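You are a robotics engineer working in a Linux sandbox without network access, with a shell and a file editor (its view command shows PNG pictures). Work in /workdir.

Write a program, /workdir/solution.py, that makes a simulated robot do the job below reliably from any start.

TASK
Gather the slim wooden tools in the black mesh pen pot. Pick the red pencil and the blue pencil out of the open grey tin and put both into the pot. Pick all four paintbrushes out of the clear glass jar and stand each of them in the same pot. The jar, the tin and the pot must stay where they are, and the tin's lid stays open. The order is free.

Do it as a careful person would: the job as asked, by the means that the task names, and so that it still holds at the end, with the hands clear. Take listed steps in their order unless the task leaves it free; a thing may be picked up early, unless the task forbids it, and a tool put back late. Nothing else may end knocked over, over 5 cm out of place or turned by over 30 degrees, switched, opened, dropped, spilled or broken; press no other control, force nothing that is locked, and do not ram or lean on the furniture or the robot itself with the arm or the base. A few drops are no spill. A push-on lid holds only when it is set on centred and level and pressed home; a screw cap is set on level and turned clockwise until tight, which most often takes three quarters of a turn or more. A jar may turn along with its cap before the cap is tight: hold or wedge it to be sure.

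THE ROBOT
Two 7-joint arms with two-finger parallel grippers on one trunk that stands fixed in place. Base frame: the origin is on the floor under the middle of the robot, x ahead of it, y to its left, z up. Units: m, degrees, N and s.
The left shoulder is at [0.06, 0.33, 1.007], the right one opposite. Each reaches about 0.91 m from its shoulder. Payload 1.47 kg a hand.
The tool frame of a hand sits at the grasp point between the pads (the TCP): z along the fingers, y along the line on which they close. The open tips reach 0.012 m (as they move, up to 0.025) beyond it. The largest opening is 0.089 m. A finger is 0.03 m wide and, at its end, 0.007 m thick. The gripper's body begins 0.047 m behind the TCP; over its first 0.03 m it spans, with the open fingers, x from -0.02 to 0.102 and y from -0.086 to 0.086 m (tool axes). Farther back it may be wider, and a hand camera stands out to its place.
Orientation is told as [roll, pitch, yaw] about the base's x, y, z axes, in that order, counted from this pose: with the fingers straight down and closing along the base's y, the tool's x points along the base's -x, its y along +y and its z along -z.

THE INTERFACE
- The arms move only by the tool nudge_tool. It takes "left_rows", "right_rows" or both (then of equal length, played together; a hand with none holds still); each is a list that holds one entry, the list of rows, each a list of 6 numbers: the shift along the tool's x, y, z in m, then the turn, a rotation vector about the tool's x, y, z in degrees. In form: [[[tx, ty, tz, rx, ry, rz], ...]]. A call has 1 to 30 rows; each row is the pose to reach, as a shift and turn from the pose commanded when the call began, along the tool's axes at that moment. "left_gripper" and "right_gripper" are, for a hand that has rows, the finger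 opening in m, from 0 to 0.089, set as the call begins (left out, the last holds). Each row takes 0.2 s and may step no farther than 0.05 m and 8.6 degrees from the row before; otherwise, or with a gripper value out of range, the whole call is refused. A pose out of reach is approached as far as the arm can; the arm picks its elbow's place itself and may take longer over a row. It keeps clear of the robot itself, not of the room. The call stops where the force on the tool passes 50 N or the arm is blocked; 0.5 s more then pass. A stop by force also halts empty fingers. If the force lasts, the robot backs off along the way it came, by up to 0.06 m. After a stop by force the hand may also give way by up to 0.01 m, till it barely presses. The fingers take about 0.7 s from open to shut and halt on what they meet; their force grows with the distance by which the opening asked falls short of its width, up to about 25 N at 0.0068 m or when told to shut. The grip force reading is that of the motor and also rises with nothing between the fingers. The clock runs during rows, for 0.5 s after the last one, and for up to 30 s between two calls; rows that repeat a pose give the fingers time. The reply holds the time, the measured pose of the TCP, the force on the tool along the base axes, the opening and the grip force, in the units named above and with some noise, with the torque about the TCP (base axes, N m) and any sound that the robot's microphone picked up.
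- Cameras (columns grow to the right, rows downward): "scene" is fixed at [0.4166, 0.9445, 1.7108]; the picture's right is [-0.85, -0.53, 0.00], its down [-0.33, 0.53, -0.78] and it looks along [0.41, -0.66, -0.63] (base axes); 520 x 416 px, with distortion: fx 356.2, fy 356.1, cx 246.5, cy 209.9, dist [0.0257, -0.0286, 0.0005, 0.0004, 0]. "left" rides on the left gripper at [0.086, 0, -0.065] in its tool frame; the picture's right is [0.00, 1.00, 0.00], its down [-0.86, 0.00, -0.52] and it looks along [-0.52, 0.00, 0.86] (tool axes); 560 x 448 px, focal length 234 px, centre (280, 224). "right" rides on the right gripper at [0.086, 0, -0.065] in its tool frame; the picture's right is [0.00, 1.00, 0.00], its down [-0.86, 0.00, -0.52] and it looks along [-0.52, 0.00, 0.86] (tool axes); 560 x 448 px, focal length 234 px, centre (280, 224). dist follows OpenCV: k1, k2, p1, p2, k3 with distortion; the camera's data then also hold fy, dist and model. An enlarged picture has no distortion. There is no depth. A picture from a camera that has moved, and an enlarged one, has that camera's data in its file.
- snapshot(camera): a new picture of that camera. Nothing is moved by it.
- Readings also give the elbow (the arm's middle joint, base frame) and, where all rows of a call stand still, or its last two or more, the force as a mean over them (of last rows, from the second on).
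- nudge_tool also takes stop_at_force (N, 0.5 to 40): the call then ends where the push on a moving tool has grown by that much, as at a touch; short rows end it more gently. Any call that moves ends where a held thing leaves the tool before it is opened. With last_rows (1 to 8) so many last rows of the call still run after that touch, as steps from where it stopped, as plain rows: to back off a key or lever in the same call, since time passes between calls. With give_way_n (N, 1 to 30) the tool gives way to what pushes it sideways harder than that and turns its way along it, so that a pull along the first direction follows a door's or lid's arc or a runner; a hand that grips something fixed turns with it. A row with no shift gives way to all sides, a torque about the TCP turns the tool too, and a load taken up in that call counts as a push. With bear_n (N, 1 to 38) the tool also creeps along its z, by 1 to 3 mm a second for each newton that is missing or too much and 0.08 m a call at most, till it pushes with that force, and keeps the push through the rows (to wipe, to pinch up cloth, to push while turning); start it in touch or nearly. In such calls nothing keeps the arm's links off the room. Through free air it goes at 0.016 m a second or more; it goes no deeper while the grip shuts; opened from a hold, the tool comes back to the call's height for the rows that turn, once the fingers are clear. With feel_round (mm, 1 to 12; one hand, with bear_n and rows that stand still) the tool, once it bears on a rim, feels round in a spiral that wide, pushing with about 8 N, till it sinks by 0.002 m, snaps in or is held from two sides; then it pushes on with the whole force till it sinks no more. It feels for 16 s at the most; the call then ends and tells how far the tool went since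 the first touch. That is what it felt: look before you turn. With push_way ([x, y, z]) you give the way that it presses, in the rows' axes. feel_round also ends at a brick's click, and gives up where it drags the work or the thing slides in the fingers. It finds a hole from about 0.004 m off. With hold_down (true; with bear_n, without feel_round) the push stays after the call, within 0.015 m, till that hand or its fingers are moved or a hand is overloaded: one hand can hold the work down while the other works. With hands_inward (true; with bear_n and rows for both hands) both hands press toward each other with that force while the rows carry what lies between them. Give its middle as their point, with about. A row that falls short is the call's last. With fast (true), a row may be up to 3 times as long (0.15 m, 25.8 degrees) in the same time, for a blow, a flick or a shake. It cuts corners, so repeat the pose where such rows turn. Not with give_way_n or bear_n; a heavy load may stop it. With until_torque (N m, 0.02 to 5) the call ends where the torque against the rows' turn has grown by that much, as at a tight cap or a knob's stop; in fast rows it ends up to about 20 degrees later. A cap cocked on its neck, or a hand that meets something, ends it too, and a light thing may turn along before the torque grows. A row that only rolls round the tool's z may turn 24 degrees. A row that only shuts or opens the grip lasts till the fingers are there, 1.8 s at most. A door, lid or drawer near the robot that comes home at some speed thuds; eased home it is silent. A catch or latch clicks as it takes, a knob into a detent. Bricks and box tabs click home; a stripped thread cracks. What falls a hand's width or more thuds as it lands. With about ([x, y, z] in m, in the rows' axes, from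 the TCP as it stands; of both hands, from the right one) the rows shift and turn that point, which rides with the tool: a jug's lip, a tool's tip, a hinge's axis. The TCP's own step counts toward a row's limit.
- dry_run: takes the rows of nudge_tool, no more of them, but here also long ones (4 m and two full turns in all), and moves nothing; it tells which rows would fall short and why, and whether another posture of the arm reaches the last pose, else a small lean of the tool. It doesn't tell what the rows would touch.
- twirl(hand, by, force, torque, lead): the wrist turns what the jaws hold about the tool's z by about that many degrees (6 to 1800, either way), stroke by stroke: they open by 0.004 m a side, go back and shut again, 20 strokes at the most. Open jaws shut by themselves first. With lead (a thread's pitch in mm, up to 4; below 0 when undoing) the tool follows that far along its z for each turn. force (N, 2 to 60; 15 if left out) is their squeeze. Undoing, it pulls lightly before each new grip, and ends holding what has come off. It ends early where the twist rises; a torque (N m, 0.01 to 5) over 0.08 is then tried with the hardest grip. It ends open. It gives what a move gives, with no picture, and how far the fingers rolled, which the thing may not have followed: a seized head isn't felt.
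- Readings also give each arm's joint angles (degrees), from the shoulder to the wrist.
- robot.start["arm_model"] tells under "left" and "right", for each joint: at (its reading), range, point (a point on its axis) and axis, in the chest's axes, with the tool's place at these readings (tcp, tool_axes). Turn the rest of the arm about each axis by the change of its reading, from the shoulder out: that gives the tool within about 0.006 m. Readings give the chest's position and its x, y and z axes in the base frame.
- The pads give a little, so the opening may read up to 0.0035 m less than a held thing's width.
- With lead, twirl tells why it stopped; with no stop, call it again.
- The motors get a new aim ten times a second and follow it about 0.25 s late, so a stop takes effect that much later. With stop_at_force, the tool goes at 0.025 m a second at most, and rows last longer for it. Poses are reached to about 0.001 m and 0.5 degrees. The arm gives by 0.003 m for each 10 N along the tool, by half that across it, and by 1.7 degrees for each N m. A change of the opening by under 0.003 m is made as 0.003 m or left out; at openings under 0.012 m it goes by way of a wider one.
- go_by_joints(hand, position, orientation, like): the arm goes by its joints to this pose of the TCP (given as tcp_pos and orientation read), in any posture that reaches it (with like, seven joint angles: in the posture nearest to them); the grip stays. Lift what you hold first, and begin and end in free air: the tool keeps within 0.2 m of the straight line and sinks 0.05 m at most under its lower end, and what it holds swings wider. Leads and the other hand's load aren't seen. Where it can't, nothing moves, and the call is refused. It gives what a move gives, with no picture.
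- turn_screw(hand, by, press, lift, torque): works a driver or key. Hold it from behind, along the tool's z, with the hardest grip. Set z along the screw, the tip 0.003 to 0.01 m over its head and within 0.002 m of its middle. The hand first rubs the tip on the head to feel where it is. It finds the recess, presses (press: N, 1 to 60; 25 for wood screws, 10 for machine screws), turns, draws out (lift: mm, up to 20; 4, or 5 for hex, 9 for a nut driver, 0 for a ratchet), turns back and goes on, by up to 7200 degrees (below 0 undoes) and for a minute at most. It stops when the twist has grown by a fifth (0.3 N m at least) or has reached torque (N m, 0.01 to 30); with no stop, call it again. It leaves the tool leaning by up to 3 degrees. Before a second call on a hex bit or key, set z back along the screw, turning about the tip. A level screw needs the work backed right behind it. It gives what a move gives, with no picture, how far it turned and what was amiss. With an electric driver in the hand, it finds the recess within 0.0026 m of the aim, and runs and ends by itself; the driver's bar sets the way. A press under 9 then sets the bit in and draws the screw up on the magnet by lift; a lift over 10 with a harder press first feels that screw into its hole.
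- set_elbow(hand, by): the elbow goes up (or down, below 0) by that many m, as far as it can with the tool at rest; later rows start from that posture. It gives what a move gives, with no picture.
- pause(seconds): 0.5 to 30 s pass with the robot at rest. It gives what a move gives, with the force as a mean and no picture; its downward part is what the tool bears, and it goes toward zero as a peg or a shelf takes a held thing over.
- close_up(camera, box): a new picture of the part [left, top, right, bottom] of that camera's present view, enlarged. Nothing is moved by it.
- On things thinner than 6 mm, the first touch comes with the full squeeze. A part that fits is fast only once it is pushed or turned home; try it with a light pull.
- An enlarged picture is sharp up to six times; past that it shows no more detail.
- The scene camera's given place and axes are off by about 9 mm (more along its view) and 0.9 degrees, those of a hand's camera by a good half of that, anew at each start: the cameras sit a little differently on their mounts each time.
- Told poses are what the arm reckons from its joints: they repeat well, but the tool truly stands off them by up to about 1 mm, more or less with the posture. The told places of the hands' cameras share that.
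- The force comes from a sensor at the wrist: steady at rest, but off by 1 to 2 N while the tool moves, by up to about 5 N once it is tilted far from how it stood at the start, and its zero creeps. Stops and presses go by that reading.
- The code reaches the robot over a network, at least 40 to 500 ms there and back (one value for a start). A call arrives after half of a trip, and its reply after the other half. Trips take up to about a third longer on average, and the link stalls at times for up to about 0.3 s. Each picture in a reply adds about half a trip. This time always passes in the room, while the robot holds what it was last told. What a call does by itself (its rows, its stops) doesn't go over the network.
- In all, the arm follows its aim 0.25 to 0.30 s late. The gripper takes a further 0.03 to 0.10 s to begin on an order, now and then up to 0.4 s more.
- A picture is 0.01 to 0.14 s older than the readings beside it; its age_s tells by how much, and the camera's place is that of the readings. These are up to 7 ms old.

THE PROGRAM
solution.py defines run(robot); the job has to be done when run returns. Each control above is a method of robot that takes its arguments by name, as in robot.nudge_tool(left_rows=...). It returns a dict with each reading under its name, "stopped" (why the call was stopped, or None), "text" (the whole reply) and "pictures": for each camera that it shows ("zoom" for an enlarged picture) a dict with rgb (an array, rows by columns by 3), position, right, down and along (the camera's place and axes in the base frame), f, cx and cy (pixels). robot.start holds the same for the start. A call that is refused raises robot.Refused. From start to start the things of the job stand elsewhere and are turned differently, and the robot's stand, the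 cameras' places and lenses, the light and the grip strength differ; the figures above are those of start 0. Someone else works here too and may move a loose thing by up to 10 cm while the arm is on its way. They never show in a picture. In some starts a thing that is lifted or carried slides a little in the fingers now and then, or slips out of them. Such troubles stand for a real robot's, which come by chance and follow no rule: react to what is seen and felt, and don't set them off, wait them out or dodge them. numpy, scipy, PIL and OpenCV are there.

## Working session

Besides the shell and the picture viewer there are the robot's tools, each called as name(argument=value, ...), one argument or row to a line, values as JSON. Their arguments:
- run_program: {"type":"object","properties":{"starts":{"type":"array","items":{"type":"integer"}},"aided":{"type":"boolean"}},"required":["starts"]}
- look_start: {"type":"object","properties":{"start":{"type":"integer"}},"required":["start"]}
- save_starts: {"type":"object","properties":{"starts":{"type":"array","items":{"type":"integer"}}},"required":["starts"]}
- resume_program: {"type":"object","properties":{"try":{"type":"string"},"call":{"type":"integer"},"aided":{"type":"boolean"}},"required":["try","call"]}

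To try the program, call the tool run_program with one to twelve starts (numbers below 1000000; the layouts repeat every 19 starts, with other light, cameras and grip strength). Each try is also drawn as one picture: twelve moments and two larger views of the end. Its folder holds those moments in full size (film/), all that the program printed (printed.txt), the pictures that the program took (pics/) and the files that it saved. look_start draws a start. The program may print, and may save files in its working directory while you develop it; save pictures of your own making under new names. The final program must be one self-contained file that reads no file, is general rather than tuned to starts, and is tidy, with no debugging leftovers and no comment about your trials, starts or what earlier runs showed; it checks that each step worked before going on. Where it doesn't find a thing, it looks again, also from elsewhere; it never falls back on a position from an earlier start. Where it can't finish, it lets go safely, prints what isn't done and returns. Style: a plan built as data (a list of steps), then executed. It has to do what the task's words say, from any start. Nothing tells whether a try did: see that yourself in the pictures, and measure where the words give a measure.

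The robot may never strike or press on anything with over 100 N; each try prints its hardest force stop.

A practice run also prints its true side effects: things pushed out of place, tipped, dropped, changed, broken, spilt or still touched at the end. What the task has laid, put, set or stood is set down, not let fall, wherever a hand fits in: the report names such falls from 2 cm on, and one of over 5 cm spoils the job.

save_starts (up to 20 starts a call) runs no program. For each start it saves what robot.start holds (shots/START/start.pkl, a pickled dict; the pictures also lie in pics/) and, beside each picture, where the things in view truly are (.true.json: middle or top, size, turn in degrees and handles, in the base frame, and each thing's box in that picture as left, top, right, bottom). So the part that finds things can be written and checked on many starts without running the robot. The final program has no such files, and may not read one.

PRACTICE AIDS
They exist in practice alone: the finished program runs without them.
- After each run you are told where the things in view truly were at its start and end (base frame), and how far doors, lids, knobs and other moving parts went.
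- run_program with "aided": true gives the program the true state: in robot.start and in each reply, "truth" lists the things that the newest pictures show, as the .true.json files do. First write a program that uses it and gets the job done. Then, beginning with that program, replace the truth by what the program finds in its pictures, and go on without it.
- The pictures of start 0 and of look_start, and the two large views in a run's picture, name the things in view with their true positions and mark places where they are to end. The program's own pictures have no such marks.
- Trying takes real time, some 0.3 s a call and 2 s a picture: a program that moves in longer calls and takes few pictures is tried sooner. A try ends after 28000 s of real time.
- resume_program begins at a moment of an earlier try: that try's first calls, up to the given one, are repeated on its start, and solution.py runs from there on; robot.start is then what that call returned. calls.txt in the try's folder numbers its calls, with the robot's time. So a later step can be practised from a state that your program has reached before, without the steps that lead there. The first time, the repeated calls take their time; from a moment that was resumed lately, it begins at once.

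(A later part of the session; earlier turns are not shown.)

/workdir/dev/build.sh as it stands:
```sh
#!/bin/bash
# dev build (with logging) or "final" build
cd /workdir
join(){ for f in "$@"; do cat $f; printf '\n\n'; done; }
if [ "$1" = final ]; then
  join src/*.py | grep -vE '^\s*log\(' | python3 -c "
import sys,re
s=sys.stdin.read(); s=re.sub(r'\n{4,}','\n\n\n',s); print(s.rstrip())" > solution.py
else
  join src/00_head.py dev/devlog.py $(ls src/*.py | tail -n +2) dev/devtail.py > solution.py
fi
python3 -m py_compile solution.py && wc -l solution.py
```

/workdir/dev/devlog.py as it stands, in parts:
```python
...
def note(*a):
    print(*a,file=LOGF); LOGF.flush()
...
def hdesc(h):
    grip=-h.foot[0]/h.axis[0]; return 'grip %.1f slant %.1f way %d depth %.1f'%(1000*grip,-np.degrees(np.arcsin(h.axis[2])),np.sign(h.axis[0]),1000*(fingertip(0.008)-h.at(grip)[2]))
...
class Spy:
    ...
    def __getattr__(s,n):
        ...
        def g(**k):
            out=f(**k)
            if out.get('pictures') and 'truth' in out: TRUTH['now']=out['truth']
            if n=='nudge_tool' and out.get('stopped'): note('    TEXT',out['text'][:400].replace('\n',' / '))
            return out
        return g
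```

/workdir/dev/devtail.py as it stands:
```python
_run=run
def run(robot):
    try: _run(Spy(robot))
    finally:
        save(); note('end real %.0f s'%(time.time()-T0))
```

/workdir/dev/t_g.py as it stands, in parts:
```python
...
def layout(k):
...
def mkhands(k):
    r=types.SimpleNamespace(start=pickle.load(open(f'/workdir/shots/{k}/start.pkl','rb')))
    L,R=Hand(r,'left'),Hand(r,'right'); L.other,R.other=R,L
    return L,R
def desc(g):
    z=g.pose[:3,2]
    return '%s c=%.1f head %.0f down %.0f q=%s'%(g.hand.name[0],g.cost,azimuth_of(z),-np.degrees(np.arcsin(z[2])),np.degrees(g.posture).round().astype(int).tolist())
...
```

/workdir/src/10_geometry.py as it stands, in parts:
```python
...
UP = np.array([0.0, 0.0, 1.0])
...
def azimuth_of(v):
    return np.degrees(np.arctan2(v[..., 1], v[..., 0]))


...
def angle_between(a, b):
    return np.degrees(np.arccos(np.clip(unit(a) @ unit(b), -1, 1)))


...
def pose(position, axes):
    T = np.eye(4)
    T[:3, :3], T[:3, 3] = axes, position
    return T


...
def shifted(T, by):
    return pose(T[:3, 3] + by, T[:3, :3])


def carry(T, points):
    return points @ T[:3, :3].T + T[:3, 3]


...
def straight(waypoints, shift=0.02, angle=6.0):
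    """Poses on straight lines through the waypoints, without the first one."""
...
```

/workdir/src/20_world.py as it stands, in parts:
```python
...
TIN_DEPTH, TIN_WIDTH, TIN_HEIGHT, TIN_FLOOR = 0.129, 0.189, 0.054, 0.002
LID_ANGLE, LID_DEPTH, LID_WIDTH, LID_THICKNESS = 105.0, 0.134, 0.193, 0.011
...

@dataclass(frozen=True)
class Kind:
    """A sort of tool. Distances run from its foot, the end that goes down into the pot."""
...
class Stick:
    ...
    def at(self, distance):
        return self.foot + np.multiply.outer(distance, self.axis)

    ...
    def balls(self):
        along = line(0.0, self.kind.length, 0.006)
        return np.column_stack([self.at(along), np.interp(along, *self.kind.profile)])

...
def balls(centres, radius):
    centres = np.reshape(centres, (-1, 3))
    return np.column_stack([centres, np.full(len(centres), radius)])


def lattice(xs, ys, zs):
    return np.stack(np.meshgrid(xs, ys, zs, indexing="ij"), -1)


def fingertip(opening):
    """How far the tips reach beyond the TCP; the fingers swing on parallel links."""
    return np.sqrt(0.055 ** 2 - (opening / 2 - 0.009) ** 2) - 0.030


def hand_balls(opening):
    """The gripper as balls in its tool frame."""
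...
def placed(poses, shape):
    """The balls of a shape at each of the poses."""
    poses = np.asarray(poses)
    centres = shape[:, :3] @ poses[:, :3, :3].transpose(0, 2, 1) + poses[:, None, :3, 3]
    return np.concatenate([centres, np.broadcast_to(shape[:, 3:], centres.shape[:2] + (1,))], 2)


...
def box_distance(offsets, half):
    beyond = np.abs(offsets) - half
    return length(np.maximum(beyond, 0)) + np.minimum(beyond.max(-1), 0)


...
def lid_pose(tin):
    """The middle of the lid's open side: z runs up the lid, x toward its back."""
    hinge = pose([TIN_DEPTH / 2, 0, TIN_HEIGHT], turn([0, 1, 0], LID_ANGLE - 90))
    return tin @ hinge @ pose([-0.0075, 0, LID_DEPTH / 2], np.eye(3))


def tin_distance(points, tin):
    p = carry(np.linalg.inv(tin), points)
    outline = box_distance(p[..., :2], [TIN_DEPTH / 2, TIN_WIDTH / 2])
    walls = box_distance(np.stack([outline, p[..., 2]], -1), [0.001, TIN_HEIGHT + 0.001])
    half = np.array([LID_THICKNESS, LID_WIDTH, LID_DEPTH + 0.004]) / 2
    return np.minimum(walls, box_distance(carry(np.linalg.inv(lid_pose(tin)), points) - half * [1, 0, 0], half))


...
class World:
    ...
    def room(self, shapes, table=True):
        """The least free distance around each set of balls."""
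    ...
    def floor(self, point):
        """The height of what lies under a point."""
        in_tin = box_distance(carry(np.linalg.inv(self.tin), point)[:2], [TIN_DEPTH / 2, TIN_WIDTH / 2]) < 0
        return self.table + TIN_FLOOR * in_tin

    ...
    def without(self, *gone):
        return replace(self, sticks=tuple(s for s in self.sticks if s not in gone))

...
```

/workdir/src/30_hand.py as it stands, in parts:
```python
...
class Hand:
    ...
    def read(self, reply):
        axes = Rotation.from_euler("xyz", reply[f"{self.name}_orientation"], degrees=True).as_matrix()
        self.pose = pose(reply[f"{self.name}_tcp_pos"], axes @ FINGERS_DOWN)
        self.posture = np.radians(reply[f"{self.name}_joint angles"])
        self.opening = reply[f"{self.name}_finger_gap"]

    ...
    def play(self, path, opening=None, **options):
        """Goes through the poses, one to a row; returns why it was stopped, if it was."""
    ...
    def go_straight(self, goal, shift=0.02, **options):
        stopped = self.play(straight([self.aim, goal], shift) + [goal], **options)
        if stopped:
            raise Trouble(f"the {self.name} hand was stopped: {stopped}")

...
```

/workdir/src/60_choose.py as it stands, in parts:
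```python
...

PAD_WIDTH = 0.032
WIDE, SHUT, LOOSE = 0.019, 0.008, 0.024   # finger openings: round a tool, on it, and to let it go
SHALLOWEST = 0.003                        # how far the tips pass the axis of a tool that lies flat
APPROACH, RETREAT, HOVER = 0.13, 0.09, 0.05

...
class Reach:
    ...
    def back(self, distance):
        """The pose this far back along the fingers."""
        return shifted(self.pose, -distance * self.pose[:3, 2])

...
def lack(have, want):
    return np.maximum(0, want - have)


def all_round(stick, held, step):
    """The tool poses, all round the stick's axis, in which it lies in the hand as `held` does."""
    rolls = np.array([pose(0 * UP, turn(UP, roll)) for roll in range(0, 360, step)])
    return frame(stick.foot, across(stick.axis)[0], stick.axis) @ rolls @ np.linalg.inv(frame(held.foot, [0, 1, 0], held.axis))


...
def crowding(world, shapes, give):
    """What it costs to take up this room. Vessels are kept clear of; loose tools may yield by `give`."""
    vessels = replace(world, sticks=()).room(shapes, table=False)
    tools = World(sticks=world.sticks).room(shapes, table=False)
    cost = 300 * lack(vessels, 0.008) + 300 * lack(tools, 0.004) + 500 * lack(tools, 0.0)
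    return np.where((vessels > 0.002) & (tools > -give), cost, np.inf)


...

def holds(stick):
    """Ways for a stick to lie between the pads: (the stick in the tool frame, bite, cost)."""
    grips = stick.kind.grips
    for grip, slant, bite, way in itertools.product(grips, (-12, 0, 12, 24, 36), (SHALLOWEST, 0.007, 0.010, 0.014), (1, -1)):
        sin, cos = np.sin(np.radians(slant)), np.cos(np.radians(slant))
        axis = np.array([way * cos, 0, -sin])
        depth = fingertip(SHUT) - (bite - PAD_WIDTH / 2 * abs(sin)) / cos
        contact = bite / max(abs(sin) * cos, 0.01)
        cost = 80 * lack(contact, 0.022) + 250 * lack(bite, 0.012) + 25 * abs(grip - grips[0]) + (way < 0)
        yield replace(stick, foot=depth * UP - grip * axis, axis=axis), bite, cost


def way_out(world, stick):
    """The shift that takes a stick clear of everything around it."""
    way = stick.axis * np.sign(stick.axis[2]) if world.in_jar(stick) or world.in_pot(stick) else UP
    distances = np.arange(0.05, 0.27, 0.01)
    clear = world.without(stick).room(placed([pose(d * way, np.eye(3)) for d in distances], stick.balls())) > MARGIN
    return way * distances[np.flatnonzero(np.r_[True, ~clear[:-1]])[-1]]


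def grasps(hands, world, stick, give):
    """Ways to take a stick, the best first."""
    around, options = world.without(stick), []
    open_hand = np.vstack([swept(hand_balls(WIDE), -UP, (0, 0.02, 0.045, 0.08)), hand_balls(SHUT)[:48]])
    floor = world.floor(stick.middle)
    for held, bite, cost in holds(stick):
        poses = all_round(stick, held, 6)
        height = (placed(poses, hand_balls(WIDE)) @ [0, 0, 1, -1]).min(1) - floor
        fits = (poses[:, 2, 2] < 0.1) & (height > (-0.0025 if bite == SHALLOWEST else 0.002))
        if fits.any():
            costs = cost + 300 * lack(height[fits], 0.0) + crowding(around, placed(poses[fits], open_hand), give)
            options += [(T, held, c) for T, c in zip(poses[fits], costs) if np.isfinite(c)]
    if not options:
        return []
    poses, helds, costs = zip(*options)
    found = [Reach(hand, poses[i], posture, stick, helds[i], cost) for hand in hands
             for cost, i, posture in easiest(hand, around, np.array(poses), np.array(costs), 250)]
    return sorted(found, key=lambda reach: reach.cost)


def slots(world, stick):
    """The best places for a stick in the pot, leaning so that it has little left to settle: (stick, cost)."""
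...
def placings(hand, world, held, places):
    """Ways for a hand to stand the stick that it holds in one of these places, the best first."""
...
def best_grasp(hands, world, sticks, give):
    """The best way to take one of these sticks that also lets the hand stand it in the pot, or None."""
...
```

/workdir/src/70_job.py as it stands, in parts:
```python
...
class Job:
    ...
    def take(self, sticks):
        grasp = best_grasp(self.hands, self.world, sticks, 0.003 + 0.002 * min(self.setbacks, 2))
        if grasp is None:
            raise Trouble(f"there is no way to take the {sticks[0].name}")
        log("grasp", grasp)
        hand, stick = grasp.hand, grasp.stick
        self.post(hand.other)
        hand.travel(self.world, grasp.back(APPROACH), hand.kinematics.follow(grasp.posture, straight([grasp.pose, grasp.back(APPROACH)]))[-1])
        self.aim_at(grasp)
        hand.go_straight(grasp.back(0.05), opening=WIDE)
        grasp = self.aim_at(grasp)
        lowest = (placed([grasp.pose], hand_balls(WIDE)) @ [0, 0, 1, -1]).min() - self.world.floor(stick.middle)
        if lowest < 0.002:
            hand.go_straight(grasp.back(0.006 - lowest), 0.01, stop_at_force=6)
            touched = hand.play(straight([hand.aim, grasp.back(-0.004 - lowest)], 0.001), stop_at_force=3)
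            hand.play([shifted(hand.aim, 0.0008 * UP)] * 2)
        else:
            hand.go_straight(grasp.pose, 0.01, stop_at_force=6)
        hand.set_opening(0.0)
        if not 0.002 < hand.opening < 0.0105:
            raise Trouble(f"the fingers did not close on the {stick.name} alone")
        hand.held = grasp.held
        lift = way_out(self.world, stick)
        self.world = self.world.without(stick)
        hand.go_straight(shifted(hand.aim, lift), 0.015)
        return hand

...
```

View /workdir/dev/m.png

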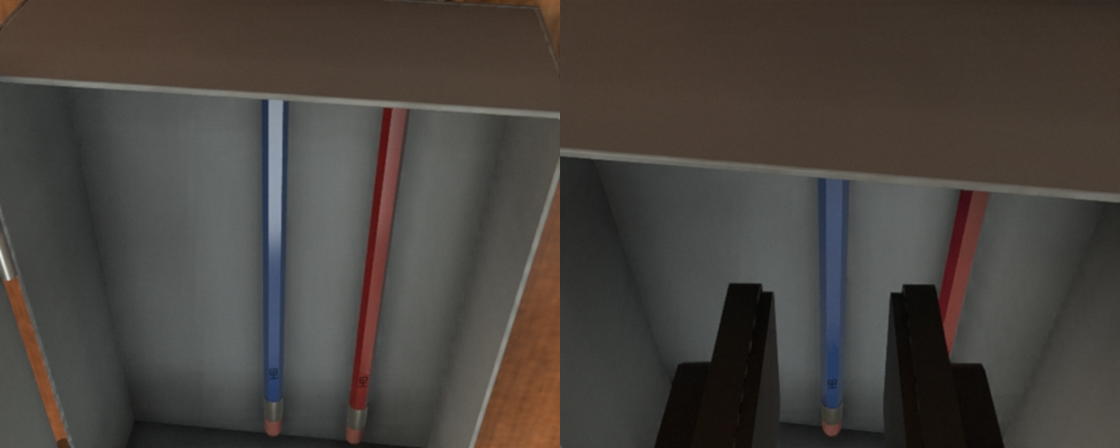

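```bash
cd /workdir && python3 - <<'EOF'
p='/workdir/src/60_choose.py'; s=open(p).read()
s=s.replace("WIDE, SHUT, LOOSE = 0.019, 0.008, 0.024","WIDE, SHUT, LOOSE = 0.015, 0.008, 0.022")
old=s[s.index("def holds(stick):"):s.index("def way_out")]
new='''def holds(stick, bites):
    """Ways for a stick to lie between the pads, with the tips this far past its axis: (held stick, cost)."""
    grips = stick.kind.grips
    for grip, slant, bite, way in itertools.product(grips, (-12, 0, 12, 24, 36), bites, (1, -1)):
        sin, cos = np.sin(np.radians(slant)), np.cos(np.radians(slant))
        axis = np.array([way * cos, 0, -sin])
        depth = fingertip(SHUT) - (bite - PAD_WIDTH / 2 * abs(sin)) / cos
        contact = (bite - PAD_SHORT) / max(abs(sin) * cos, 0.01)
        cost = 200 * lack(contact, 0.022) + 250 * lack(bite, 0.012) + 25 * abs(grip - grips[0]) + (way < 0)
        yield replace(stick, foot=depth * UP - grip * axis, axis=axis), cost


def lowest_point(poses):
    """The height of the lowest part of an open hand at each pose."""
    tips = balls(lattice([-PAD_WIDTH / 2, PAD_WIDTH / 2], [-WIDE / 2 - 0.007, WIDE / 2 + 0.007], [fingertip(WIDE)]), 0.0)
    return (placed(poses, np.vstack([tips, hand_balls(WIDE)])) @ [0, 0, 1, -1]).min(1)


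def lies_flat(world, stick):
    return stick.at(stick.kind.grips[0])[2] - world.floor(stick.middle) < 0.009


'''
s=s.replace(old,new)
old=s[s.index("    floor = world.floor(stick.middle)\n"):s.index("    if not options:\n        return []")]
new='''    floor, flat = world.floor(stick.middle), lies_flat(world, stick)
    for held, cost in holds(stick, [stick.kind.radius] if flat else [0.007, 0.010, 0.014]):
        poses = all_round(stick, held, 2 if flat else 6)
        height = lowest_point(poses) - floor
        fits = (poses[:, 2, 2] < 0.1) & (height > 0.002)
        if flat:
            fits = (poses[:, 2, 2] < 0) & (np.abs(poses[:, 2, 1]) < 0.16)
            poses[:, 2, 3] -= height
        if fits.any():
            costs = cost + flat * 25 * np.abs(poses[fits, 2, 1]) + crowding(around, placed(poses[fits], open_hand), give)
            options += [(T, held, c) for T, c in zip(poses[fits], costs) if np.isfinite(c)]
'''
s=s.replace(old,new)
s=s.replace("PAD_WIDTH = 0.032\n","PAD_WIDTH, PAD_SHORT = 0.032, 0.001        # the pads end this far short of the tips\n")
s=s.replace("SHALLOWEST = 0.003                        # how far the tips pass the axis of a tool that lies flat\n","")
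open(p,'w').write(s)
p='/workdir/src/70_job.py'; s=open(p).read()
old=s[s.index("        lowest = (placed([grasp.pose]"):s.index("        else:\n            hand.go_straight(grasp.pose, 0.01")]
new='''        if lies_flat(self.world, stick):
            hand.go_straight(grasp.back(0.005), 0.01, stop_at_force=6)
            touched = hand.play(straight([hand.aim, grasp.back(-0.004)], 0.0007), stop_at_force=3)
            hand.aim = shifted(hand.aim, -0.0005 * UP)
            hand.aim, press = hand.pose, shifted(hand.pose, -0.0005 * UP)
            hand.play([press] * 2)
'''
s=s.replace(old,new).replace("            hand.aim = shifted(hand.aim, -0.0005 * UP)\n","")
open(p,'w').write(s)
p='/workdir/dev/devlog.py'; s=open(p).read()
s=s.replace("            if n=='nudge_tool' and out.get('stopped'): note('    TEXT',out['text'][:400].replace('\\n',' / '))\n","            if n=='nudge_tool':\n                odd=[l for l in out['text'].split('\\n') if not l.startswith(('time_s','left_','right_','chest','stopped','truth'))]\n                if odd: note('    TEXT',' / '.join(odd)[:300])\n")
open(p,'w').write(s)
EOF
cat > /tmp/t.py <<'EOF'
import sys; sys.argv=['x']
exec(open('/workdir/dev/t_g.py').read())
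for k in (5,1,3,8):
    w=layout(k); hands=mkhands(k)
    for s in w.sticks[:2]:
        t0=time.time(); g=best_grasp(hands,w,[s],0.003); w2=w.without(s)
        p=next(placings(g.hand,w2,g.held,slots(w2,g.stick)))
        print(k,'  %-11s %.0fs'%(g.stick.name,time.time()-t0),hdesc(g.held),desc(g),'roll %.1f'%np.degrees(g.pose[2,1]),'room %.1f'%(1000*w2.room(placed([g.pose],hand_balls(WIDE)),False)[0]),'\n        ->',desc(p),'lean %.0f to %.0f'%(angle_between(p.stick.axis,UP),azimuth_of(p.stick.axis)))
EOF
python3 /tmp/t.py; dev/build.sh
```

```text
5   blue pencil 7s grip 128 slant 12 way 1 depth 0 l c=6.1 head 72 down 77 q=[15, 28, 0, 104, -17, 49, -64] roll -4.0 room 7.4 
        -> l c=1.5 head 12 down 40 q=[54, 36, -15, 88, -55, 39, 85] lean 29 to -7
5   red pencil  7s grip 128 slant 12 way 1 depth 0 l c=7.6 head 108 down 77 q=[14, 27, 1, 102, -13, 58, -67] roll 4.0 room 2.4 
        -> l c=1.5 head 12 down 40 q=[54, 36, -15, 88, -55, 39, 85] lean 29 to -7
1   blue pencil 7s grip 128 slant 12 way 1 depth 0 l c=6.1 head 81 down 78 q=[14, 29, 0, 101, -16, 52, -65] roll -2.0 room 4.6 
        -> l c=1.9 head 27 down 40 q=[37, 11, 0, 120, -70, 47, 104] lean 29 to 7
1   red pencil  5s grip 128 slant 0 way 1 depth 4 l c=6.7 head 180 down 84 q=[7, 27, 4, 104, -1, 55, -79] roll 6.0 room 3.3 
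        -> l c=3.3 head 26 down 29 q=[38, 12, 2, 124, -84, 53, 128] lean 29 to 26
3   blue pencil 4s grip 128 slant 0 way 1 depth 4 l c=4.7 head 0 down 88 q=[6, 36, 4, 91, -4, 51, -78] roll -2.0 room 4.0 
        -> l c=3.2 head 23 down 27 q=[41, 26, -7, 106, -86, 46, 122] lean 27 to 23
3   red pencil  4s grip 128 slant 0 way -1 depth 4 l c=7.9 head 180 down 84 q=[15, 36, -7, 89, 6, 61, 96] roll -6.0 room 3.3 
        -> l c=2.3 head 23 down 27 q=[40, 26, -6, 106, -86, 46, -58] lean 27 to 23
8   blue pencil 7s grip 128 slant 12 way 1 depth 0 l c=6.0 head 81 down 78 q=[15, 21, 1, 114, -17, 48, -62] roll -2.0 room 4.6 
        -> l c=1.5 head 27 down 40 q=[41, 32, -17, 94, -57, 37, 87] lean 29 to 7
8   red pencil  7s grip 128 slant 12 way 1 depth 0 l c=7.6 head 108 down 77 q=[15, 19, 1, 115, -13, 54, -65] roll 4.0 room 2.4 
        -> l c=1.5 head 27 down 40 q=[41, 32, -17, 94, -57, 37, 87] lean 29 to 7
1512 solution.py
```

```bash
cd /workdir && python3 - <<'EOF'
p='/workdir/src/20_world.py'; s=open(p).read()
old=s[s.index("def tin_distance(points, tin):"):s.index("@dataclass\nclass World")]
new='''def walls_distance(points, depth, width, height):
    """From points to a rectangle of thin walls that reach this far up and down from it."""
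    outline = box_distance(points[..., :2], [depth / 2, width / 2])
    return box_distance(np.stack([outline, points[..., 2]], -1), [0.001, height])


def tin_distance(points, tin):
    on_lid = carry(np.linalg.inv(lid_pose(tin)), points)[..., ::-1] - LID_THICKNESS / 2 * UP
    plate = box_distance(on_lid - LID_THICKNESS / 2 * UP, [LID_DEPTH / 2, LID_WIDTH / 2, 0.001])
    lips = walls_distance(on_lid, LID_DEPTH + 0.002, LID_WIDTH, LID_THICKNESS / 2)
    walls = walls_distance(carry(np.linalg.inv(tin), points), TIN_DEPTH, TIN_WIDTH, TIN_HEIGHT + 0.001)
    return np.minimum(walls, np.minimum(plate, lips))


'''
s=s.replace(old,new)
open(p,'w').write(s)
p='/workdir/src/60_choose.py'; s=open(p).read()
s=s.replace("cost = 200 * lack(contact, 0.022)","cost = 400 * lack(contact, 0.022)")
open(p,'w').write(s)
EOF
python3 /tmp/t.py; dev/build.sh
```

```text
5   blue pencil 7s grip 128 slant 0 way 1 depth 4 l c=2.7 head 0 down 90 q=[7, 28, 4, 103, -3, 49, -78] roll 0.0 room 7.8 
        -> l c=3.1 head 11 down 29 q=[54, 35, -13, 93, -77, 41, 114] lean 29 to 11
5   red pencil  7s grip 128 slant 0 way 1 depth 4 l c=6.7 head 180 down 84 q=[7, 27, 4, 104, -1, 55, -79] roll 6.0 room 3.3 
        -> l c=3.1 head 11 down 29 q=[54, 35, -13, 93, -77, 41, 114] lean 29 to 11
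1   blue pencil 7s grip 128 slant 0 way 1 depth 4 l c=2.7 head 0 down 90 q=[7, 28, 4, 103, -3, 49, -78] roll 0.0 room 7.8 
        -> l c=3.3 head 26 down 29 q=[38, 12, 2, 124, -84, 53, 128] lean 29 to 26
1   red pencil  5s grip 128 slant 0 way 1 depth 4 l c=6.7 head 180 down 84 q=[7, 27, 4, 104, -1, 55, -79] roll 6.0 room 3.3 
        -> l c=3.3 head 26 down 29 q=[38, 12, 2, 124, -84, 53, 128] lean 29 to 26
3   blue pencil 4s grip 128 slant 0 way -1 depth 4 l c=4.0 head 180 down 90 q=[15, 38, -7, 88, 6, 55, 96] roll -0.0 room 7.8 
        -> l c=2.3 head 23 down 27 q=[40, 26, -6, 106, -86, 46, -58] lean 27 to 23
3   red pencil  4s grip 128 slant 0 way -1 depth 4 l c=7.9 head 180 down 84 q=[15, 36, -7, 89, 6, 61, 96] roll -6.0 room 3.3 
        -> l c=2.3 head 23 down 27 q=[40, 26, -6, 106, -86, 46, -58] lean 27 to 23
8   blue pencil 7s grip 128 slant 0 way 1 depth 4 l c=2.7 head 0 down 90 q=[8, 20, 3, 115, -2, 44, -78] roll 0.0 room 7.8 
        -> l c=3.1 head 26 down 29 q=[40, 31, -14, 98, -79, 41, 116] lean 29 to 26
8   red pencil  7s grip 128 slant 0 way 1 depth 4 l c=6.7 head 180 down 84 q=[8, 19, 3, 116, 0, 51, -79] roll 6.0 room 3.3 
        -> l c=3.1 head 26 down 29 q=[40, 31, -14, 98, -79, 41, 116] lean 29 to 26
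1518 solution.py
```

run_program(
  starts=[5,1],
  aided=true,
)

```text
start 5: the program ran to its end; ended at 130 s after 58 calls; force stops 0; side effects: pencil is still touched; picture: runs/007_start5/film.png
truly, at the start (base frame, m): art brush middle [0.631, -0.23, 0.926], turned -72.0 degrees; pen pot top [0.634, -0.064, 0.804], turned 83.0 degrees; display stand middle [1.235, 0.604, 0.935], turned 95.0 degrees; art brush middle [0.642, -0.224, 0.926], turned -40.0 degrees; art brush middle [0.647, -0.207, 0.926], turned 7.0 degrees; art brush middle [0.64, -0.197, 0.924], turned 4.0 degrees; pencil middle [0.622, 0.27, 0.806], turned -90.0 degrees; pencil middle [0.588, 0.27, 0.806], turned -90.0 degrees; brush jar middle [0.625, -0.21, 0.875], turned -90.0 degrees; cash tin lid middle [0.706, 0.27, 0.924], turned to 105.0 degrees (shut 0.0, open 105.0); cash tin middle [0.622, 0.27, 0.829], turned -90.0 degrees; pen pot middle [0.634, -0.064, 0.849], turned 83.0 degrees
truly, at the end (base frame, m): art brush middle [0.631, -0.23, 0.926], turned -72.0 degrees; pen pot top [0.634, -0.064, 0.804], turned 83.0 degrees; display stand middle [1.235, 0.604, 0.935], turned 95.0 degrees; art brush middle [0.642, -0.224, 0.926], turned -40.0 degrees; art brush middle [0.647, -0.207, 0.926], turned 7.0 degrees; art brush middle [0.64, -0.197, 0.924], turned 4.0 degrees; pencil middle [0.625, -0.074, 0.89], turned 11.0 degrees; pencil middle [0.588, 0.27, 0.806], turned -90.0 degrees; pen pot middle [0.634, -0.064, 0.849], turned 83.0 degrees; brush jar middle [0.625, -0.21, 0.875], turned -90.0 degrees; holder strip middle [0.901, 0.075, 0.809], its own corners [[0.809, 0.176, 0.802], [0.949, -0.051, 0.813], [0.992, -0.024, 0.813], [0.852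, 0.203, 0.802]], 100% lying open; tag topper punch middle [0.959, -0.018, 0.812], turned -59.0 degrees; tag topper punch lever middle [0.974, -0.044, 0.836], turned to -0.0 degrees (shut 0.0, open 11.0); cash tin lid middle [0.706, 0.27, 0.924], turned to 105.0 degrees (shut 0.0, open 105.0); holder strip middle [0.906, -0.275, 0.801], its own corners [[0.772, -0.303, 0.806], [1.039, -0.298, 0.8], [1.038, -0.247, 0.8], [0.772, -0.252, 0.806]], 100% lying open; cash tin middle [0.622, 0.27, 0.829], turned -90.0 degrees
truly, parts that move: cash tin lid turns from 0 (shut) to 105 (open) degrees: 105 at the start, 105 to 105 on the way, 105 at the end; tag topper punch lever turns from 0 (shut) to 11 (open) degrees: -0 at the start, -0 to -0 on the way, -0 at the end
Not done: put the blue pencil into the pot: the left hand was stopped: stopped in row 13 (left hand): the held thing left the tool; the commanded pose is now the measured one

start 1: the program ran to its end; ended at 265 s after 115 calls; force stops 0; side effects: none; picture: runs/007_start1/film.png
truly, at the start (base frame, m): art brush middle [0.631, -0.23, 0.926], turned -72.0 degrees; pen pot top [0.556, 0.093, 0.804], turned -180.0 degrees; display stand middle [1.253, 0.605, 0.935], turned -90.0 degrees; art brush middle [0.642, -0.224, 0.926], turned -40.0 degrees; art brush middle [0.647, -0.207, 0.926], turned 7.0 degrees; art brush middle [0.64, -0.197, 0.924], turned 4.0 degrees; pencil middle [0.622, 0.27, 0.806], turned -90.0 degrees; pencil middle [0.588, 0.27, 0.806], turned -90.0 degrees; brush jar middle [0.625, -0.21, 0.875], turned -90.0 degrees; pen pot middle [0.556, 0.093, 0.849], turned -180.0 degrees
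truly, at the end (base frame, m): art brush middle [0.631, -0.23, 0.926], turned -72.0 degrees; pen pot top [0.556, 0.093, 0.804], turned -180.0 degrees; display stand middle [1.253, 0.605, 0.935], turned -90.0 degrees; art brush middle [0.642, -0.224, 0.926], turned -40.0 degrees; art brush middle [0.647, -0.207, 0.926], turned 7.0 degrees; art brush middle [0.64, -0.197, 0.924], turned 4.0 degrees; pencil middle [0.57, 0.101, 0.875], turned 30.0 degrees; pencil middle [0.566, 0.106, 0.878], turned 27.0 degrees; brush jar middle [0.625, -0.21, 0.875], turned -90.0 degrees; cash tin lid middle [0.706, 0.27, 0.924], turned to 105.0 degrees (shut 0.0, open 105.0); pen pot middle [0.556, 0.093, 0.849], turned -180.0 degrees; cash tin middle [0.622, 0.27, 0.829], turned -90.0 degrees; bone folder middle [0.865, -0.495, 0.803], turned -4.0 degrees; holder strip middle [0.906, -0.275, 0.801], its own corners [[0.772, -0.303, 0.806], [1.039, -0.298, 0.8], [1.038, -0.247, 0.8], [0.772, -0.252, 0.806]], 100% lying open; holder strip middle [0.911, -0.345, 0.801], its own corners [[0.777, -0.368, 0.806], [1.043, -0.373, 0.8], [1.044, -0.322, 0.8], [0.777, -0.317, 0.806]], 100% lying open; punched holder strip middle [0.906, -0.418, 0.801], its own corners [[0.772, -0.445, 0.806], [1.039, -0.443, 0.8], [1.038, -0.392, 0.8], [0.772, -0.394, 0.806]], 100% lying open
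truly, parts that move: cash tin lid turns from 0 (shut) to 105 (open) degrees: 105 at the start, 105 to 105 on the way, 105 at the end; tag topper punch lever turns from 0 (shut) to 11 (open) degrees: -0 at the start, -0 to -0 on the way, -0 at the end
Not done: stand paintbrush 1 in the pot: the black brush is no longer where it was seen
```

```bash
cd /workdir && cat > dev/lg.sh <<'EOF'
#!/bin/bash
# compact log
sed -e 's/the commanded pose.*//; s/the force on the tool changed by as much as was asked/FORCE/; s/pot\[[0-9, -]*804\] //' "$@" | cut -c1-260
EOF
chmod +x dev/lg.sh; tail -24 runs/007_start5/log.txt | dev/lg.sh; echo; sed -n '/blue pencil into/,$p' runs/007_start1/log.txt | dev/lg.sh | grep -v "gap 0.088"
```

```text
    TEXT left joints allow a turn about the tool's z of: [130.0, -290.0]
    play l t=105.1 [621, 226, 833] miss 0.2 0.2 gap 0.0147 F [0.0, 0.2, -0.2] [12, 28, -2, 102, 1, 50, -80]  
    TEXT left joints allow a turn about the tool's z of: [130.0, -290.0]
    play l t=108.3 [621, 226, 827] miss 2.8 0.2 gap 0.0147 F [0.2, 0.1, 0.3] [12, 28, -2, 103, 1, 49, -80] stopped in row 13 (left hand): FORCE; 
    TEXT left joints allow a turn about the tool's z of: [130.0, -290.0]
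    play l t=109.3 [621, 226, 827] miss 0.5 0.0 gap 0.0147 F [0.1, -0.1, 0.2] [12, 28, -2, 103, 1, 49, -80]  
    TEXT left joints allow a turn about the tool's z of: [130.0, -290.0]
    play l t=111.3 [621, 226, 826] miss 0.2 0.1 gap 0.0077 F [0.4, -0.1, 1.4] [12, 28, -2, 103, 1, 49, -80]  
    TEXT left joints allow a turn about the tool's z of: [100.0, -290.0]
    play l t=113.4 [621, 226, 907] miss 0.5 0.0 gap 0.0077 F [0.1, 0.1, 0.1] [12, 22, -2, 98, 1, 60, -80]  
  placing left c=3.1 at [650, -64, 930] head 11 down 29 q=[54, 34, -13, 93, -77, 42, 114] | grip 128.0 slant 0.0 way 1 depth 3.8 | blue pencil 0.92 foot[608, -73, 808] mid[649, -64, 884] lean 29 to 11 (real 93)
    TEXT left joints allow a turn about the tool's z of: [180.0, -210.0]
    play l t=118.5 [710, 162, 1062] miss 1.2 0.3 gap 0.0077 F [0.5, -0.4, -0.3] [31, 27, -12, 74, -24, 65, -4]  
    TEXT left joints allow a turn about the tool's z of: [260.0, -140.0]
    play l t=121.7 [729, -48, 1074] miss 1.1 0.2 gap 0.0077 F [0.5, 0.2, 0.3] [58, 38, -30, 74, -46, 38, 81]  
  load grip 130.0 slant -0.2 way 1 depth 4.9 | blue pencil 0.97 foot[685, -57, 951] mid[725, -49, 1027] lean 29 to 12 | pot [631, -67, 801] 0.64 pic 20
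      truth brush[631, -230, 926]84 brush[642, -224, 926]87 brush[647, -207, 926]90 brush[640, -197, 924]95 pencil[726, -50, 1025]61 pencil[588, 270, 806]0 pot[634, -64, 849]0 jar[625, -210, 875]0 tin[622, 270, 829]0
    TEXT left joints allow a turn about the tool's z of: [270.0, -140.0]
    play l t=124.8 [708, -56, 1037] miss 0.7 0.1 gap 0.0077 F [0.0, 0.0, 0.0] [62, 37, -32, 80, -51, 36, 88]  
  load grip 130.0 slant 0.2 way 1 depth 5.5 | blue pencil 0.97 foot[664, -65, 914] mid[705, -57, 990] lean 28 to 11 | pot [631, -67, 801] 0.64 pic 22
      truth brush[631, -230, 926]84 brush[642, -224, 926]87 brush[647, -207, 926]90 brush[640, -197, 924]95 pencil[705, -58, 988]61 pencil[588, 270, 806]0 pot[634, -64, 849]0 jar[625, -210, 875]0 tin[622, 270, 829]0
    TEXT left joints allow a turn about the tool's z of: [280.0, -140.0]
    play l t=130.3 [657, -67, 939] miss 9.3 0.1 gap 0.0 F [0.5, 0.2, -0.2] [70, 40, -36, 92, -60, 32, 106] stopped in row 13 (left hand): the held thing left the tool; 
end real 110 s

== put the blue pencil into the pot (real 58 s, pic 14)
    TEXT left joints allow a turn about the tool's z of: [240.0, -180.0]
    TEXT left joints allow a turn about the tool's z of: [190.0, -240.0]
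  vessel refine_tin [621, 268, 800] 0.60 pic 16
  seen in tin blue pencil 0.90 foot[621, 353, 806] mid[621, 267, 806] lean 90 to -90
  seen in tin red pencil 0.87 foot[587, 353, 806] mid[587, 266, 806] lean 90 to -90
      truth brush[631, -230, 926]84 brush[642, -224, 926]87 brush[647, -207, 926]90 brush[640, -197, 924]95 pencil[622, 270, 806]0 pencil[588, 270, 806]0 pot[556, 93, 849]0 tin[622, 270, 829]0 jar[625, -210, 875]0
  grasp left c=2.6 at [621, 225, 827] head 0 down 90 q=[7, 28, 4, 103, -3, 49, -77] | grip 128.0 slant 0.0 way 1 depth 3.8 | blue pencil 0.90 foot[621, 353, 806] mid[621, 267, 806] lean 90 to -90 (real 69)
    TEXT left joints allow a turn about the tool's z of: [100.0, -290.0]
  aim 0.81 side 0.4 along -1.0 pic 17
    TEXT left joints allow a turn about the tool's z of: [100.0, -290.0]
    play l t=87.0 [622, 226, 877] miss 0.5 0.3 gap 0.0144 F [0.1, 0.2, -0.1] [25, 25, -16, 100, 8, 56, -84]  
  aim 0.84 side 0.2 along -2.0 pic 18
    TEXT left joints allow a turn about the tool's z of: [100.0, -290.0]
    play l t=89.9 [621, 225, 832] miss 0.5 0.3 gap 0.0144 F [0.3, -0.1, 0.1] [24, 29, -15, 102, 10, 50, -85]  
    TEXT left joints allow a turn about the tool's z of: [130.0, -290.0]
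    play l t=92.9 [621, 225, 827] miss 3.8 0.3 gap 0.0144 F [0.1, 0.1, 0.6] [24, 29, -15, 103, 10, 49, -85] stopped in row 12 (left hand): FORCE; 
    TEXT left joints allow a turn about the tool's z of: [130.0, -290.0]
    play l t=93.9 [621, 225, 827] miss 0.5 0.0 gap 0.0144 F [0.2, -0.1, 0.3] [24, 29, -15, 103, 10, 49, -85]  
    TEXT left joints allow a turn about the tool's z of: [130.0, -290.0]
    play l t=95.7 [621, 225, 827] miss 0.3 0.5 gap 0.0076 F [0.5, -0.3, 2.3] [23, 29, -15, 103, 10, 49, -86]  
    TEXT left joints allow a turn about the tool's z of: [100.0, -290.0]
    play l t=97.7 [621, 225, 907] miss 0.3 0.4 gap 0.0076 F [0.2, 0.1, 0.0] [23, 23, -15, 98, 7, 60, -84]  
  placing left c=3.3 at [569, 100, 929] head 26 down 29 q=[38, 12, 2, 124, -84, 54, 128] | grip 128.0 slant 0.0 way 1 depth 3.8 | blue pencil 0.90 foot[529, 81, 807] mid[567, 99, 883] lean 29 to 26 (real 85)
    TEXT left joints allow a turn about the tool's z of: [170.0, -220.0]
    play l t=102.8 [639, 248, 1060] miss 0.8 0.3 gap 0.0076 F [-0.3, 0.2, 0.1] [42, 15, -27, 90, -24, 69, -6]  
    TEXT left joints allow a turn about the tool's z of: [270.0, -70.0]
    play l t=106.2 [641, 135, 1073] miss 1.0 0.3 gap 0.0076 F [0.2, 0.3, -0.3] [59, 7, -30, 111, -70, 47, 101]  
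  load grip 130.0 slant 0.5 way 1 depth 3.3 | blue pencil 0.98 foot[601, 116, 948] mid[639, 134, 1024] lean 29 to 26 | pot [556, 88, 800] 0.48 pic 20
      truth brush[631, -230, 926]84 brush[642, -224, 926]87 brush[647, -207, 926]90 brush[640, -197, 924]95 pencil[637, 134, 1023]60 pencil[588, 270, 806]0 pot[556, 93, 849]0 tin[622, 270, 829]0 jar[625, -210, 875]0
    TEXT left joints allow a turn about the tool's z of: [280.0, -70.0]
    play l t=109.0 [625, 124, 1037] miss 0.7 0.1 gap 0.0076 F [0.2, 0.1, 0.0] [60, 8, -28, 114, -72, 48, 107]  
  load grip 130.0 slant 0.6 way 1 depth 2.5 | blue pencil 0.98 foot[586, 104, 912] mid[623, 123, 988] lean 29 to 26 | pot [557, 89, 800] 0.46 pic 22
      truth brush[631, -230, 926]84 brush[642, -224, 926]87 brush[647, -207, 926]90 brush[640, -197, 924]95 pencil[622, 122, 988]60 pencil[588, 270, 806]0 pot[556, 93, 849]0 tin[622, 270, 829]0 jar[625, -210, 875]0
    TEXT left joints allow a turn about the tool's z of: [300.0, -50.0]
    play l t=115.1 [572, 99, 931] miss 0.6 0.2 gap 0.0076 F [0.4, 0.3, 0.0] [67, 14, -29, 124, -79, 48, 126]  
  load grip 132.0 slant -0.8 way 1 depth 0.4 | blue pencil 0.89 foot[531, 79, 806] mid[571, 98, 880] lean 31 to 26 | pot [556, 90, 800] 0.37 pic 24
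      truth brush[631, -230, 926]84 brush[642, -224, 926]87 brush[647, -207, 926]90 brush[640, -197, 924]95 pencil[569, 97, 882]60 pencil[588, 270, 806]0 pot[556, 93, 849]0 tin[622, 270, 829]0 jar[625, -210, 875]0
    TEXT left joints allow a turn about the tool's z of: [300.0, -50.0]
    play l t=117.4 [573, 99, 932] miss 0.5 0.2 gap 0.022 F [0.2, 0.0, 0.3] [67, 14, -29, 124, -79, 48, 126]  
    TEXT left joints allow a turn about the tool's z of: [290.0, -50.0]
    play l t=119.6 [501, 64, 976] miss 0.6 0.1 gap 0.022 F [0.3, 0.0, 0.0] [73, 3, -23, 128, -72, 61, 122]  
    TEXT left joints allow a turn about the tool's z of: [290.0, -120.0]
    play l t=124.2 [502, 229, 1130] miss 0.4 0.2 gap 0.022 F [0.1, 0.1, 0.1] [68, -38, -52, 121, -3, 58, 72]  
    TEXT left joints allow a turn about the tool's z of: [350.0, -90.0]
    play l t=126.5 [419, 151, 1130] miss 0.6 0.3 gap 0.022 F [0.2, 0.3, 0.3] [34, -42, -4, 141, -12, 45, 136]  
    TEXT left joints allow a turn about the tool's z of: [200.0, -240.0]
    play l t=131.4 [386, 140, 1104] miss 0.4 0.3 gap 0.022 F [0.5, 0.2, 0.1] [64, -58, -22, 154, -54, 46, 16]  
    TEXT left joints allow a turn about the tool's z of: [160.0, -280.0]
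    play l t=133.2 [378, 140, 1094] miss 0.7 0.3 gap 0.022 F [0.3, 0.3, 0.1] [70, -62, -24, 156, -63, 50, -16]  
  vessel pot_score [553, 91, 800] 0.44 pic 28
  seen in pot blue pencil 0.92 foot[525, 72, 804] mid[568, 98, 874] lean 36 to 31
      truth brush[631, -230, 926]84 brush[642, -224, 926]87 brush[647, -207, 926]90 brush[640, -197, 924]95 pencil[570, 101, 876]55 pencil[588, 270, 806]0 pot[556, 93, 849]0 jar[625, -210, 875]0 tin[622, 270, 829]0
== put the red pencil into the pot (real 119 s, pic 28)
    TEXT left joints allow a turn about the tool's z of: [240.0, -170.0]
    play l t=139.2 [532, 336, 1013] miss 0.4 0.3 gap 0.022 F [0.2, 0.0, 0.1] [60, -36, -61, 135, -22, 40, 34]  
    TEXT left joints allow a turn about the tool's z of: [200.0, -170.0]
    play l t=143.1 [518, 219, 1012] miss 0.3 0.3 gap 0.022 F [0.1, 0.1, -0.1] [64, -21, -39, 133, -46, 50, 15]  
  vessel refine_tin [621, 268, 800] 0.61 pic 30
  seen in tin red pencil 0.88 foot[587, 353, 806] mid[587, 266, 806] lean 90 to -90
      truth brush[631, -230, 926]84 brush[642, -224, 926]87 brush[647, -207, 926]90 brush[640, -197, 924]95 pencil[570, 101, 876]55 pencil[588, 270, 806]0 pot[556, 93, 849]0 tin[622, 270, 829]0 jar[625, -210, 875]0
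  grasp left c=7.9 at [590, 225, 829] head -180 down 84 q=[17, 27, -6, 104, 5, 56, 98] | grip 128.0 slant 0.0 way -1 depth 3.8 | red pencil 0.88 foot[587, 353, 806] mid[587, 266, 806] lean 90 to -90 (real 128)
    TEXT left joints allow a turn about the tool's z of: [270.0, -90.0]
    play l t=150.8 [604, 225, 1074] miss 0.7 0.1 gap 0.022 F [0.2, 0.1, 0.0] [41, 28, -45, 69, 19, 97, 90]  
    TEXT left joints allow a turn about the tool's z of: [270.0, -110.0]
    play l t=152.2 [603, 224, 958] miss 0.7 0.1 gap 0.022 F [0.2, -0.1, 0.0] [44, 27, -43, 89, 19, 78, 88]  
  aim 1.00 side 0.6 along -0.0 pic 31
    TEXT left joints allow a turn about the tool's z of: [280.0, -110.0]
    play l t=154.3 [595, 224, 878] miss 0.5 0.1 gap 0.0152 F [0.1, 0.0, 0.1] [46, 30, -42, 99, 23, 66, 86]  
  aim 1.00 side 0.8 along -0.0 pic 32
    TEXT left joints allow a turn about the tool's z of: [280.0, -110.0]
    play l t=157.2 [591, 224, 833] miss 0.3 0.1 gap 0.0152 F [0.0, 0.0, 0.2] [45, 33, -40, 102, 25, 60, 84]  
    TEXT left joints allow a turn about the tool's z of: [280.0, -110.0]
    play l t=160.2 [591, 224, 828] miss 3.7 0.1 gap 0.0152 F [-0.4, 0.1, 0.9] [45, 34, -40, 102, 26, 60, 84] stopped in row 12 (left hand): FORCE; 
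    TEXT left joints allow a turn about the tool's z of: [280.0, -110.0]
    play l t=161.2 [591, 224, 828] miss 0.5 0.0 gap 0.0148 F [-0.6, 0.1, 0.9] [45, 34, -40, 102, 26, 60, 84]  
    TEXT left joints allow a turn about the tool's z of: [280.0, -110.0]
    play l t=163.3 [591, 225, 827] miss 0.6 0.0 gap 0.0064 F [0.4, 0.1, 1.1] [45, 34, -40, 102, 26, 60, 84]  
    TEXT left joints allow a turn about the tool's z of: [280.0, -110.0]
    play l t=165.3 [591, 225, 908] miss 0.3 0.0 gap 0.0064 F [0.1, 0.2, -0.2] [46, 27, -43, 98, 20, 69, 88]  
  placing left c=2.6 at [560, 109, 932] head 29 down 26 q=[39, 12, 3, 125, -84, 60, -49] | grip 128.0 slant 0.0 way -1 depth 3.8 | red pencil 0.88 foot[527, 91, 807] mid[560, 109, 885] lean 26 to 29 (real 145)
    TEXT left joints allow a turn about the tool's z of: [220.0, -170.0]
    play l t=170.6 [599, 277, 1074] miss 0.9 0.2 gap 0.0064 F [0.1, -0.2, 0.0] [45, 20, -40, 80, -6, 88, 39]  
    TEXT left joints allow a turn about the tool's z of: [130.0, -220.0]
    play l t=175.2 [631, 226, 1090] miss 1.0 0.2 gap 0.0064 F [0.0, 0.1, 0.0] [51, 8, -27, 102, -52, 64, -42]  
    TEXT left joints allow a turn about the tool's z of: [100.0, -240.0]
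    play l t=178.2 [620, 143, 1075] miss 1.0 0.1 gap 0.0064 F [0.1, 0.1, 0.1] [54, 4, -21, 115, -75, 55, -73]  
  load grip 131.0 slant -0.3 way -1 depth 0.9 | red pencil 1.00 foot[588, 125, 947] mid[622, 144, 1024] lean 26 to 29 | pot [555, 88, 800] 0.56 pic 34
      truth brush[631, -230, 926]84 brush[642, -224, 926]87 brush[647, -207, 926]90 brush[640, -197, 924]95 pencil[570, 101, 876]55 pencil[620, 143, 1025]66 pot[556, 93, 849]0 tin[622, 270, 829]0 jar[625, -210, 875]0
    TEXT left joints allow a turn about the tool's z of: [100.0, -240.0]
    play l t=183.1 [605, 131, 1041] miss 0.7 0.3 gap 0.0064 F [0.4, 0.0, 0.1] [55, 5, -20, 118, -77, 55, -67]  
  load grip 131.0 slant 0.2 way -1 depth 1.0 | red pencil 1.00 foot[574, 114, 912] mid[607, 132, 990] lean 26 to 29 | pot [555, 88, 800] 0.48 pic 36
      truth brush[631, -230, 926]84 brush[642, -224, 926]87 brush[647, -207, 926]90 brush[640, -197, 924]95 pencil[570, 101, 876]55 pencil[605, 131, 991]66 pot[556, 93, 849]0 tin[622, 270, 829]0 jar[625, -210, 875]0
    TEXT left joints allow a turn about the tool's z of: [120.0, -220.0]
    play l t=189.9 [561, 106, 936] miss 0.6 0.2 gap 0.0064 F [0.4, 0.2, 0.2] [63, 13, -22, 125, -81, 55, -50]  
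  load grip 133.0 slant -0.2 way -1 depth 0.1 | red pencil 0.90 foot[529, 88, 805] mid[562, 106, 883] lean 26 to 29 | pot [556, 90, 800] 0.26 pic 38
      truth brush[631, -230, 926]84 brush[642, -224, 926]87 brush[647, -207, 926]90 brush[640, -197, 924]95 pencil[570, 101, 876]55 pencil[561, 106, 885]66 pot[556, 93, 849]0 tin[622, 270, 829]0 jar[625, -210, 875]0
    TEXT left joints allow a turn about the tool's z of: [120.0, -220.0]
    play l t=192.6 [561, 106, 936] miss 0.5 0.1 gap 0.022 F [0.3, 0.2, 0.2] [63, 13, -22, 125, -81, 55, -50]  
    TEXT left joints allow a turn about the tool's z of: [120.0, -220.0]
    play l t=194.8 [491, 66, 975] miss 0.8 0.2 gap 0.022 F [0.3, -0.1, 0.2] [69, 5, -15, 127, -73, 67, -53]  
    TEXT left joints allow a turn about the tool's z of: [200.0, -180.0]
    play l t=199.7 [474, 189, 1092] miss 0.4 0.1 gap 0.022 F [0.0, 0.2, 0.1] [56, -15, -28, 112, -18, 77, -6]  
    TEXT left joints allow a turn about the tool's z of: [290.0, -130.0]
    play l t=203.3 [502, 229, 1128] miss 1.0 0.4 gap 0.022 F [0.0, 0.0, 0.2] [43, -25, -36, 120, 18, 60, 55]  
    TEXT left joints allow a turn about the tool's z of: [350.0, -90.0]
    play l t=205.6 [419, 150, 1130] miss 0.8 0.3 gap 0.022 F [-0.1, 0.1, 0.3] [18, -43, 8, 141, 2, 44, 124]  
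    TEXT left joints allow a turn about the tool's z of: [200.0, -250.0]
    play l t=210.5 [388, 145, 1104] miss 0.7 0.2 gap 0.022 F [-0.1, 0.3, 0.0] [50, -55, -13, 155, -43, 39, 7]  
    TEXT left joints allow a turn about the tool's z of: [160.0, -280.0]
    play l t=212.3 [378, 139, 1095] miss 0.3 0.3 gap 0.022 F [0.0, -0.1, 0.1] [56, -58, -17, 158, -52, 40, -23]  
  vessel pot_score [553, 91, 800] 0.43 pic 42
  seen in pot red pencil 0.86 foot[522, 82, 804] mid[564, 104, 876] lean 34 to 27
  seen in pot blue pencil 0.88 foot[526, 74, 803] mid[570, 100, 873] lean 36 to 31
      truth brush[631, -230, 926]84 brush[642, -224, 926]87 brush[647, -207, 926]90 brush[640, -197, 924]95 pencil[570, 101, 875]55 pencil[566, 106, 878]58 pot[556, 93, 849]0 jar[625, -210, 875]0 tin[622, 270, 829]0
== stand paintbrush 1 in the pot (real 198 s, pic 42)
    TEXT right joints allow a turn about the tool's z of: [260.0, -170.0]
    TEXT left joints allow a turn about the tool's z of: [300.0, -150.0]
    play l t=223.3 [381, 260, 1129] miss 0.5 0.3 gap 0.022 F [0.1, -0.3, -0.3] [27, -62, -17, 150, -3, 52, 72]  
    TEXT left joints allow a turn about the tool's z of: [330.0, -120.0]
    play l t=225.0 [380, 266, 1154] miss 0.4 0.3 gap 0.022 F [0.2, 0.2, -0.2] [21, -62, -16, 149, 9, 51, 91]  
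    TEXT right joints allow a turn about the tool's z of: [130.0, -280.0]
    TEXT right joints allow a turn about the tool's z of: [90.0, -340.0]
    TEXT right joints allow a turn about the tool's z of: [250.0, -190.0]
    TEXT right joints allow a turn about the tool's z of: [320.0, -110.0]
  vessel jar_score [625, -211, 800] 0.43 pic 46
  seen in jar red brush 0.78 foot[629, -224, 814] mid[632, -232, 927] lean 4 to -71
  seen in jar red brush 0.92 foot[618, -203, 814] mid[639, -199, 924] lean 11 to 12
  seen in jar blue brush 0.65 foot[638, -207, 815] mid[645, -208, 928] lean 4 to -2
  seen in jar black brush 0.74 foot[636, -219, 815] mid[642, -225, 927] lean 5 to -47
      truth brush[631, -230, 926]84 brush[642, -224, 926]87 brush[647, -207, 926]90 brush[640, -197, 924]95 pencil[570, 101, 875]55 pencil[566, 106, 878]58 jar[625, -210, 875]0 pot[556, 93, 849]0 tin[622, 270, 829]0
  grasp right c=2.8 at [634, -239, 994] head 45 down 36 q=[3, 3, -2, 124, 78, 35, -99] | grip 168.0 slant 36.0 way 1 depth 5.7 | black brush 0.74 foot[636, -219, 815] mid[642, -225, 927] lean 5 to -47 (real 241)
    TEXT right joints allow a turn about the tool's z of: [260.0, -170.0]
  aim 0.02 side -0.4 along 2.9 pic 47
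end real 255 s
```

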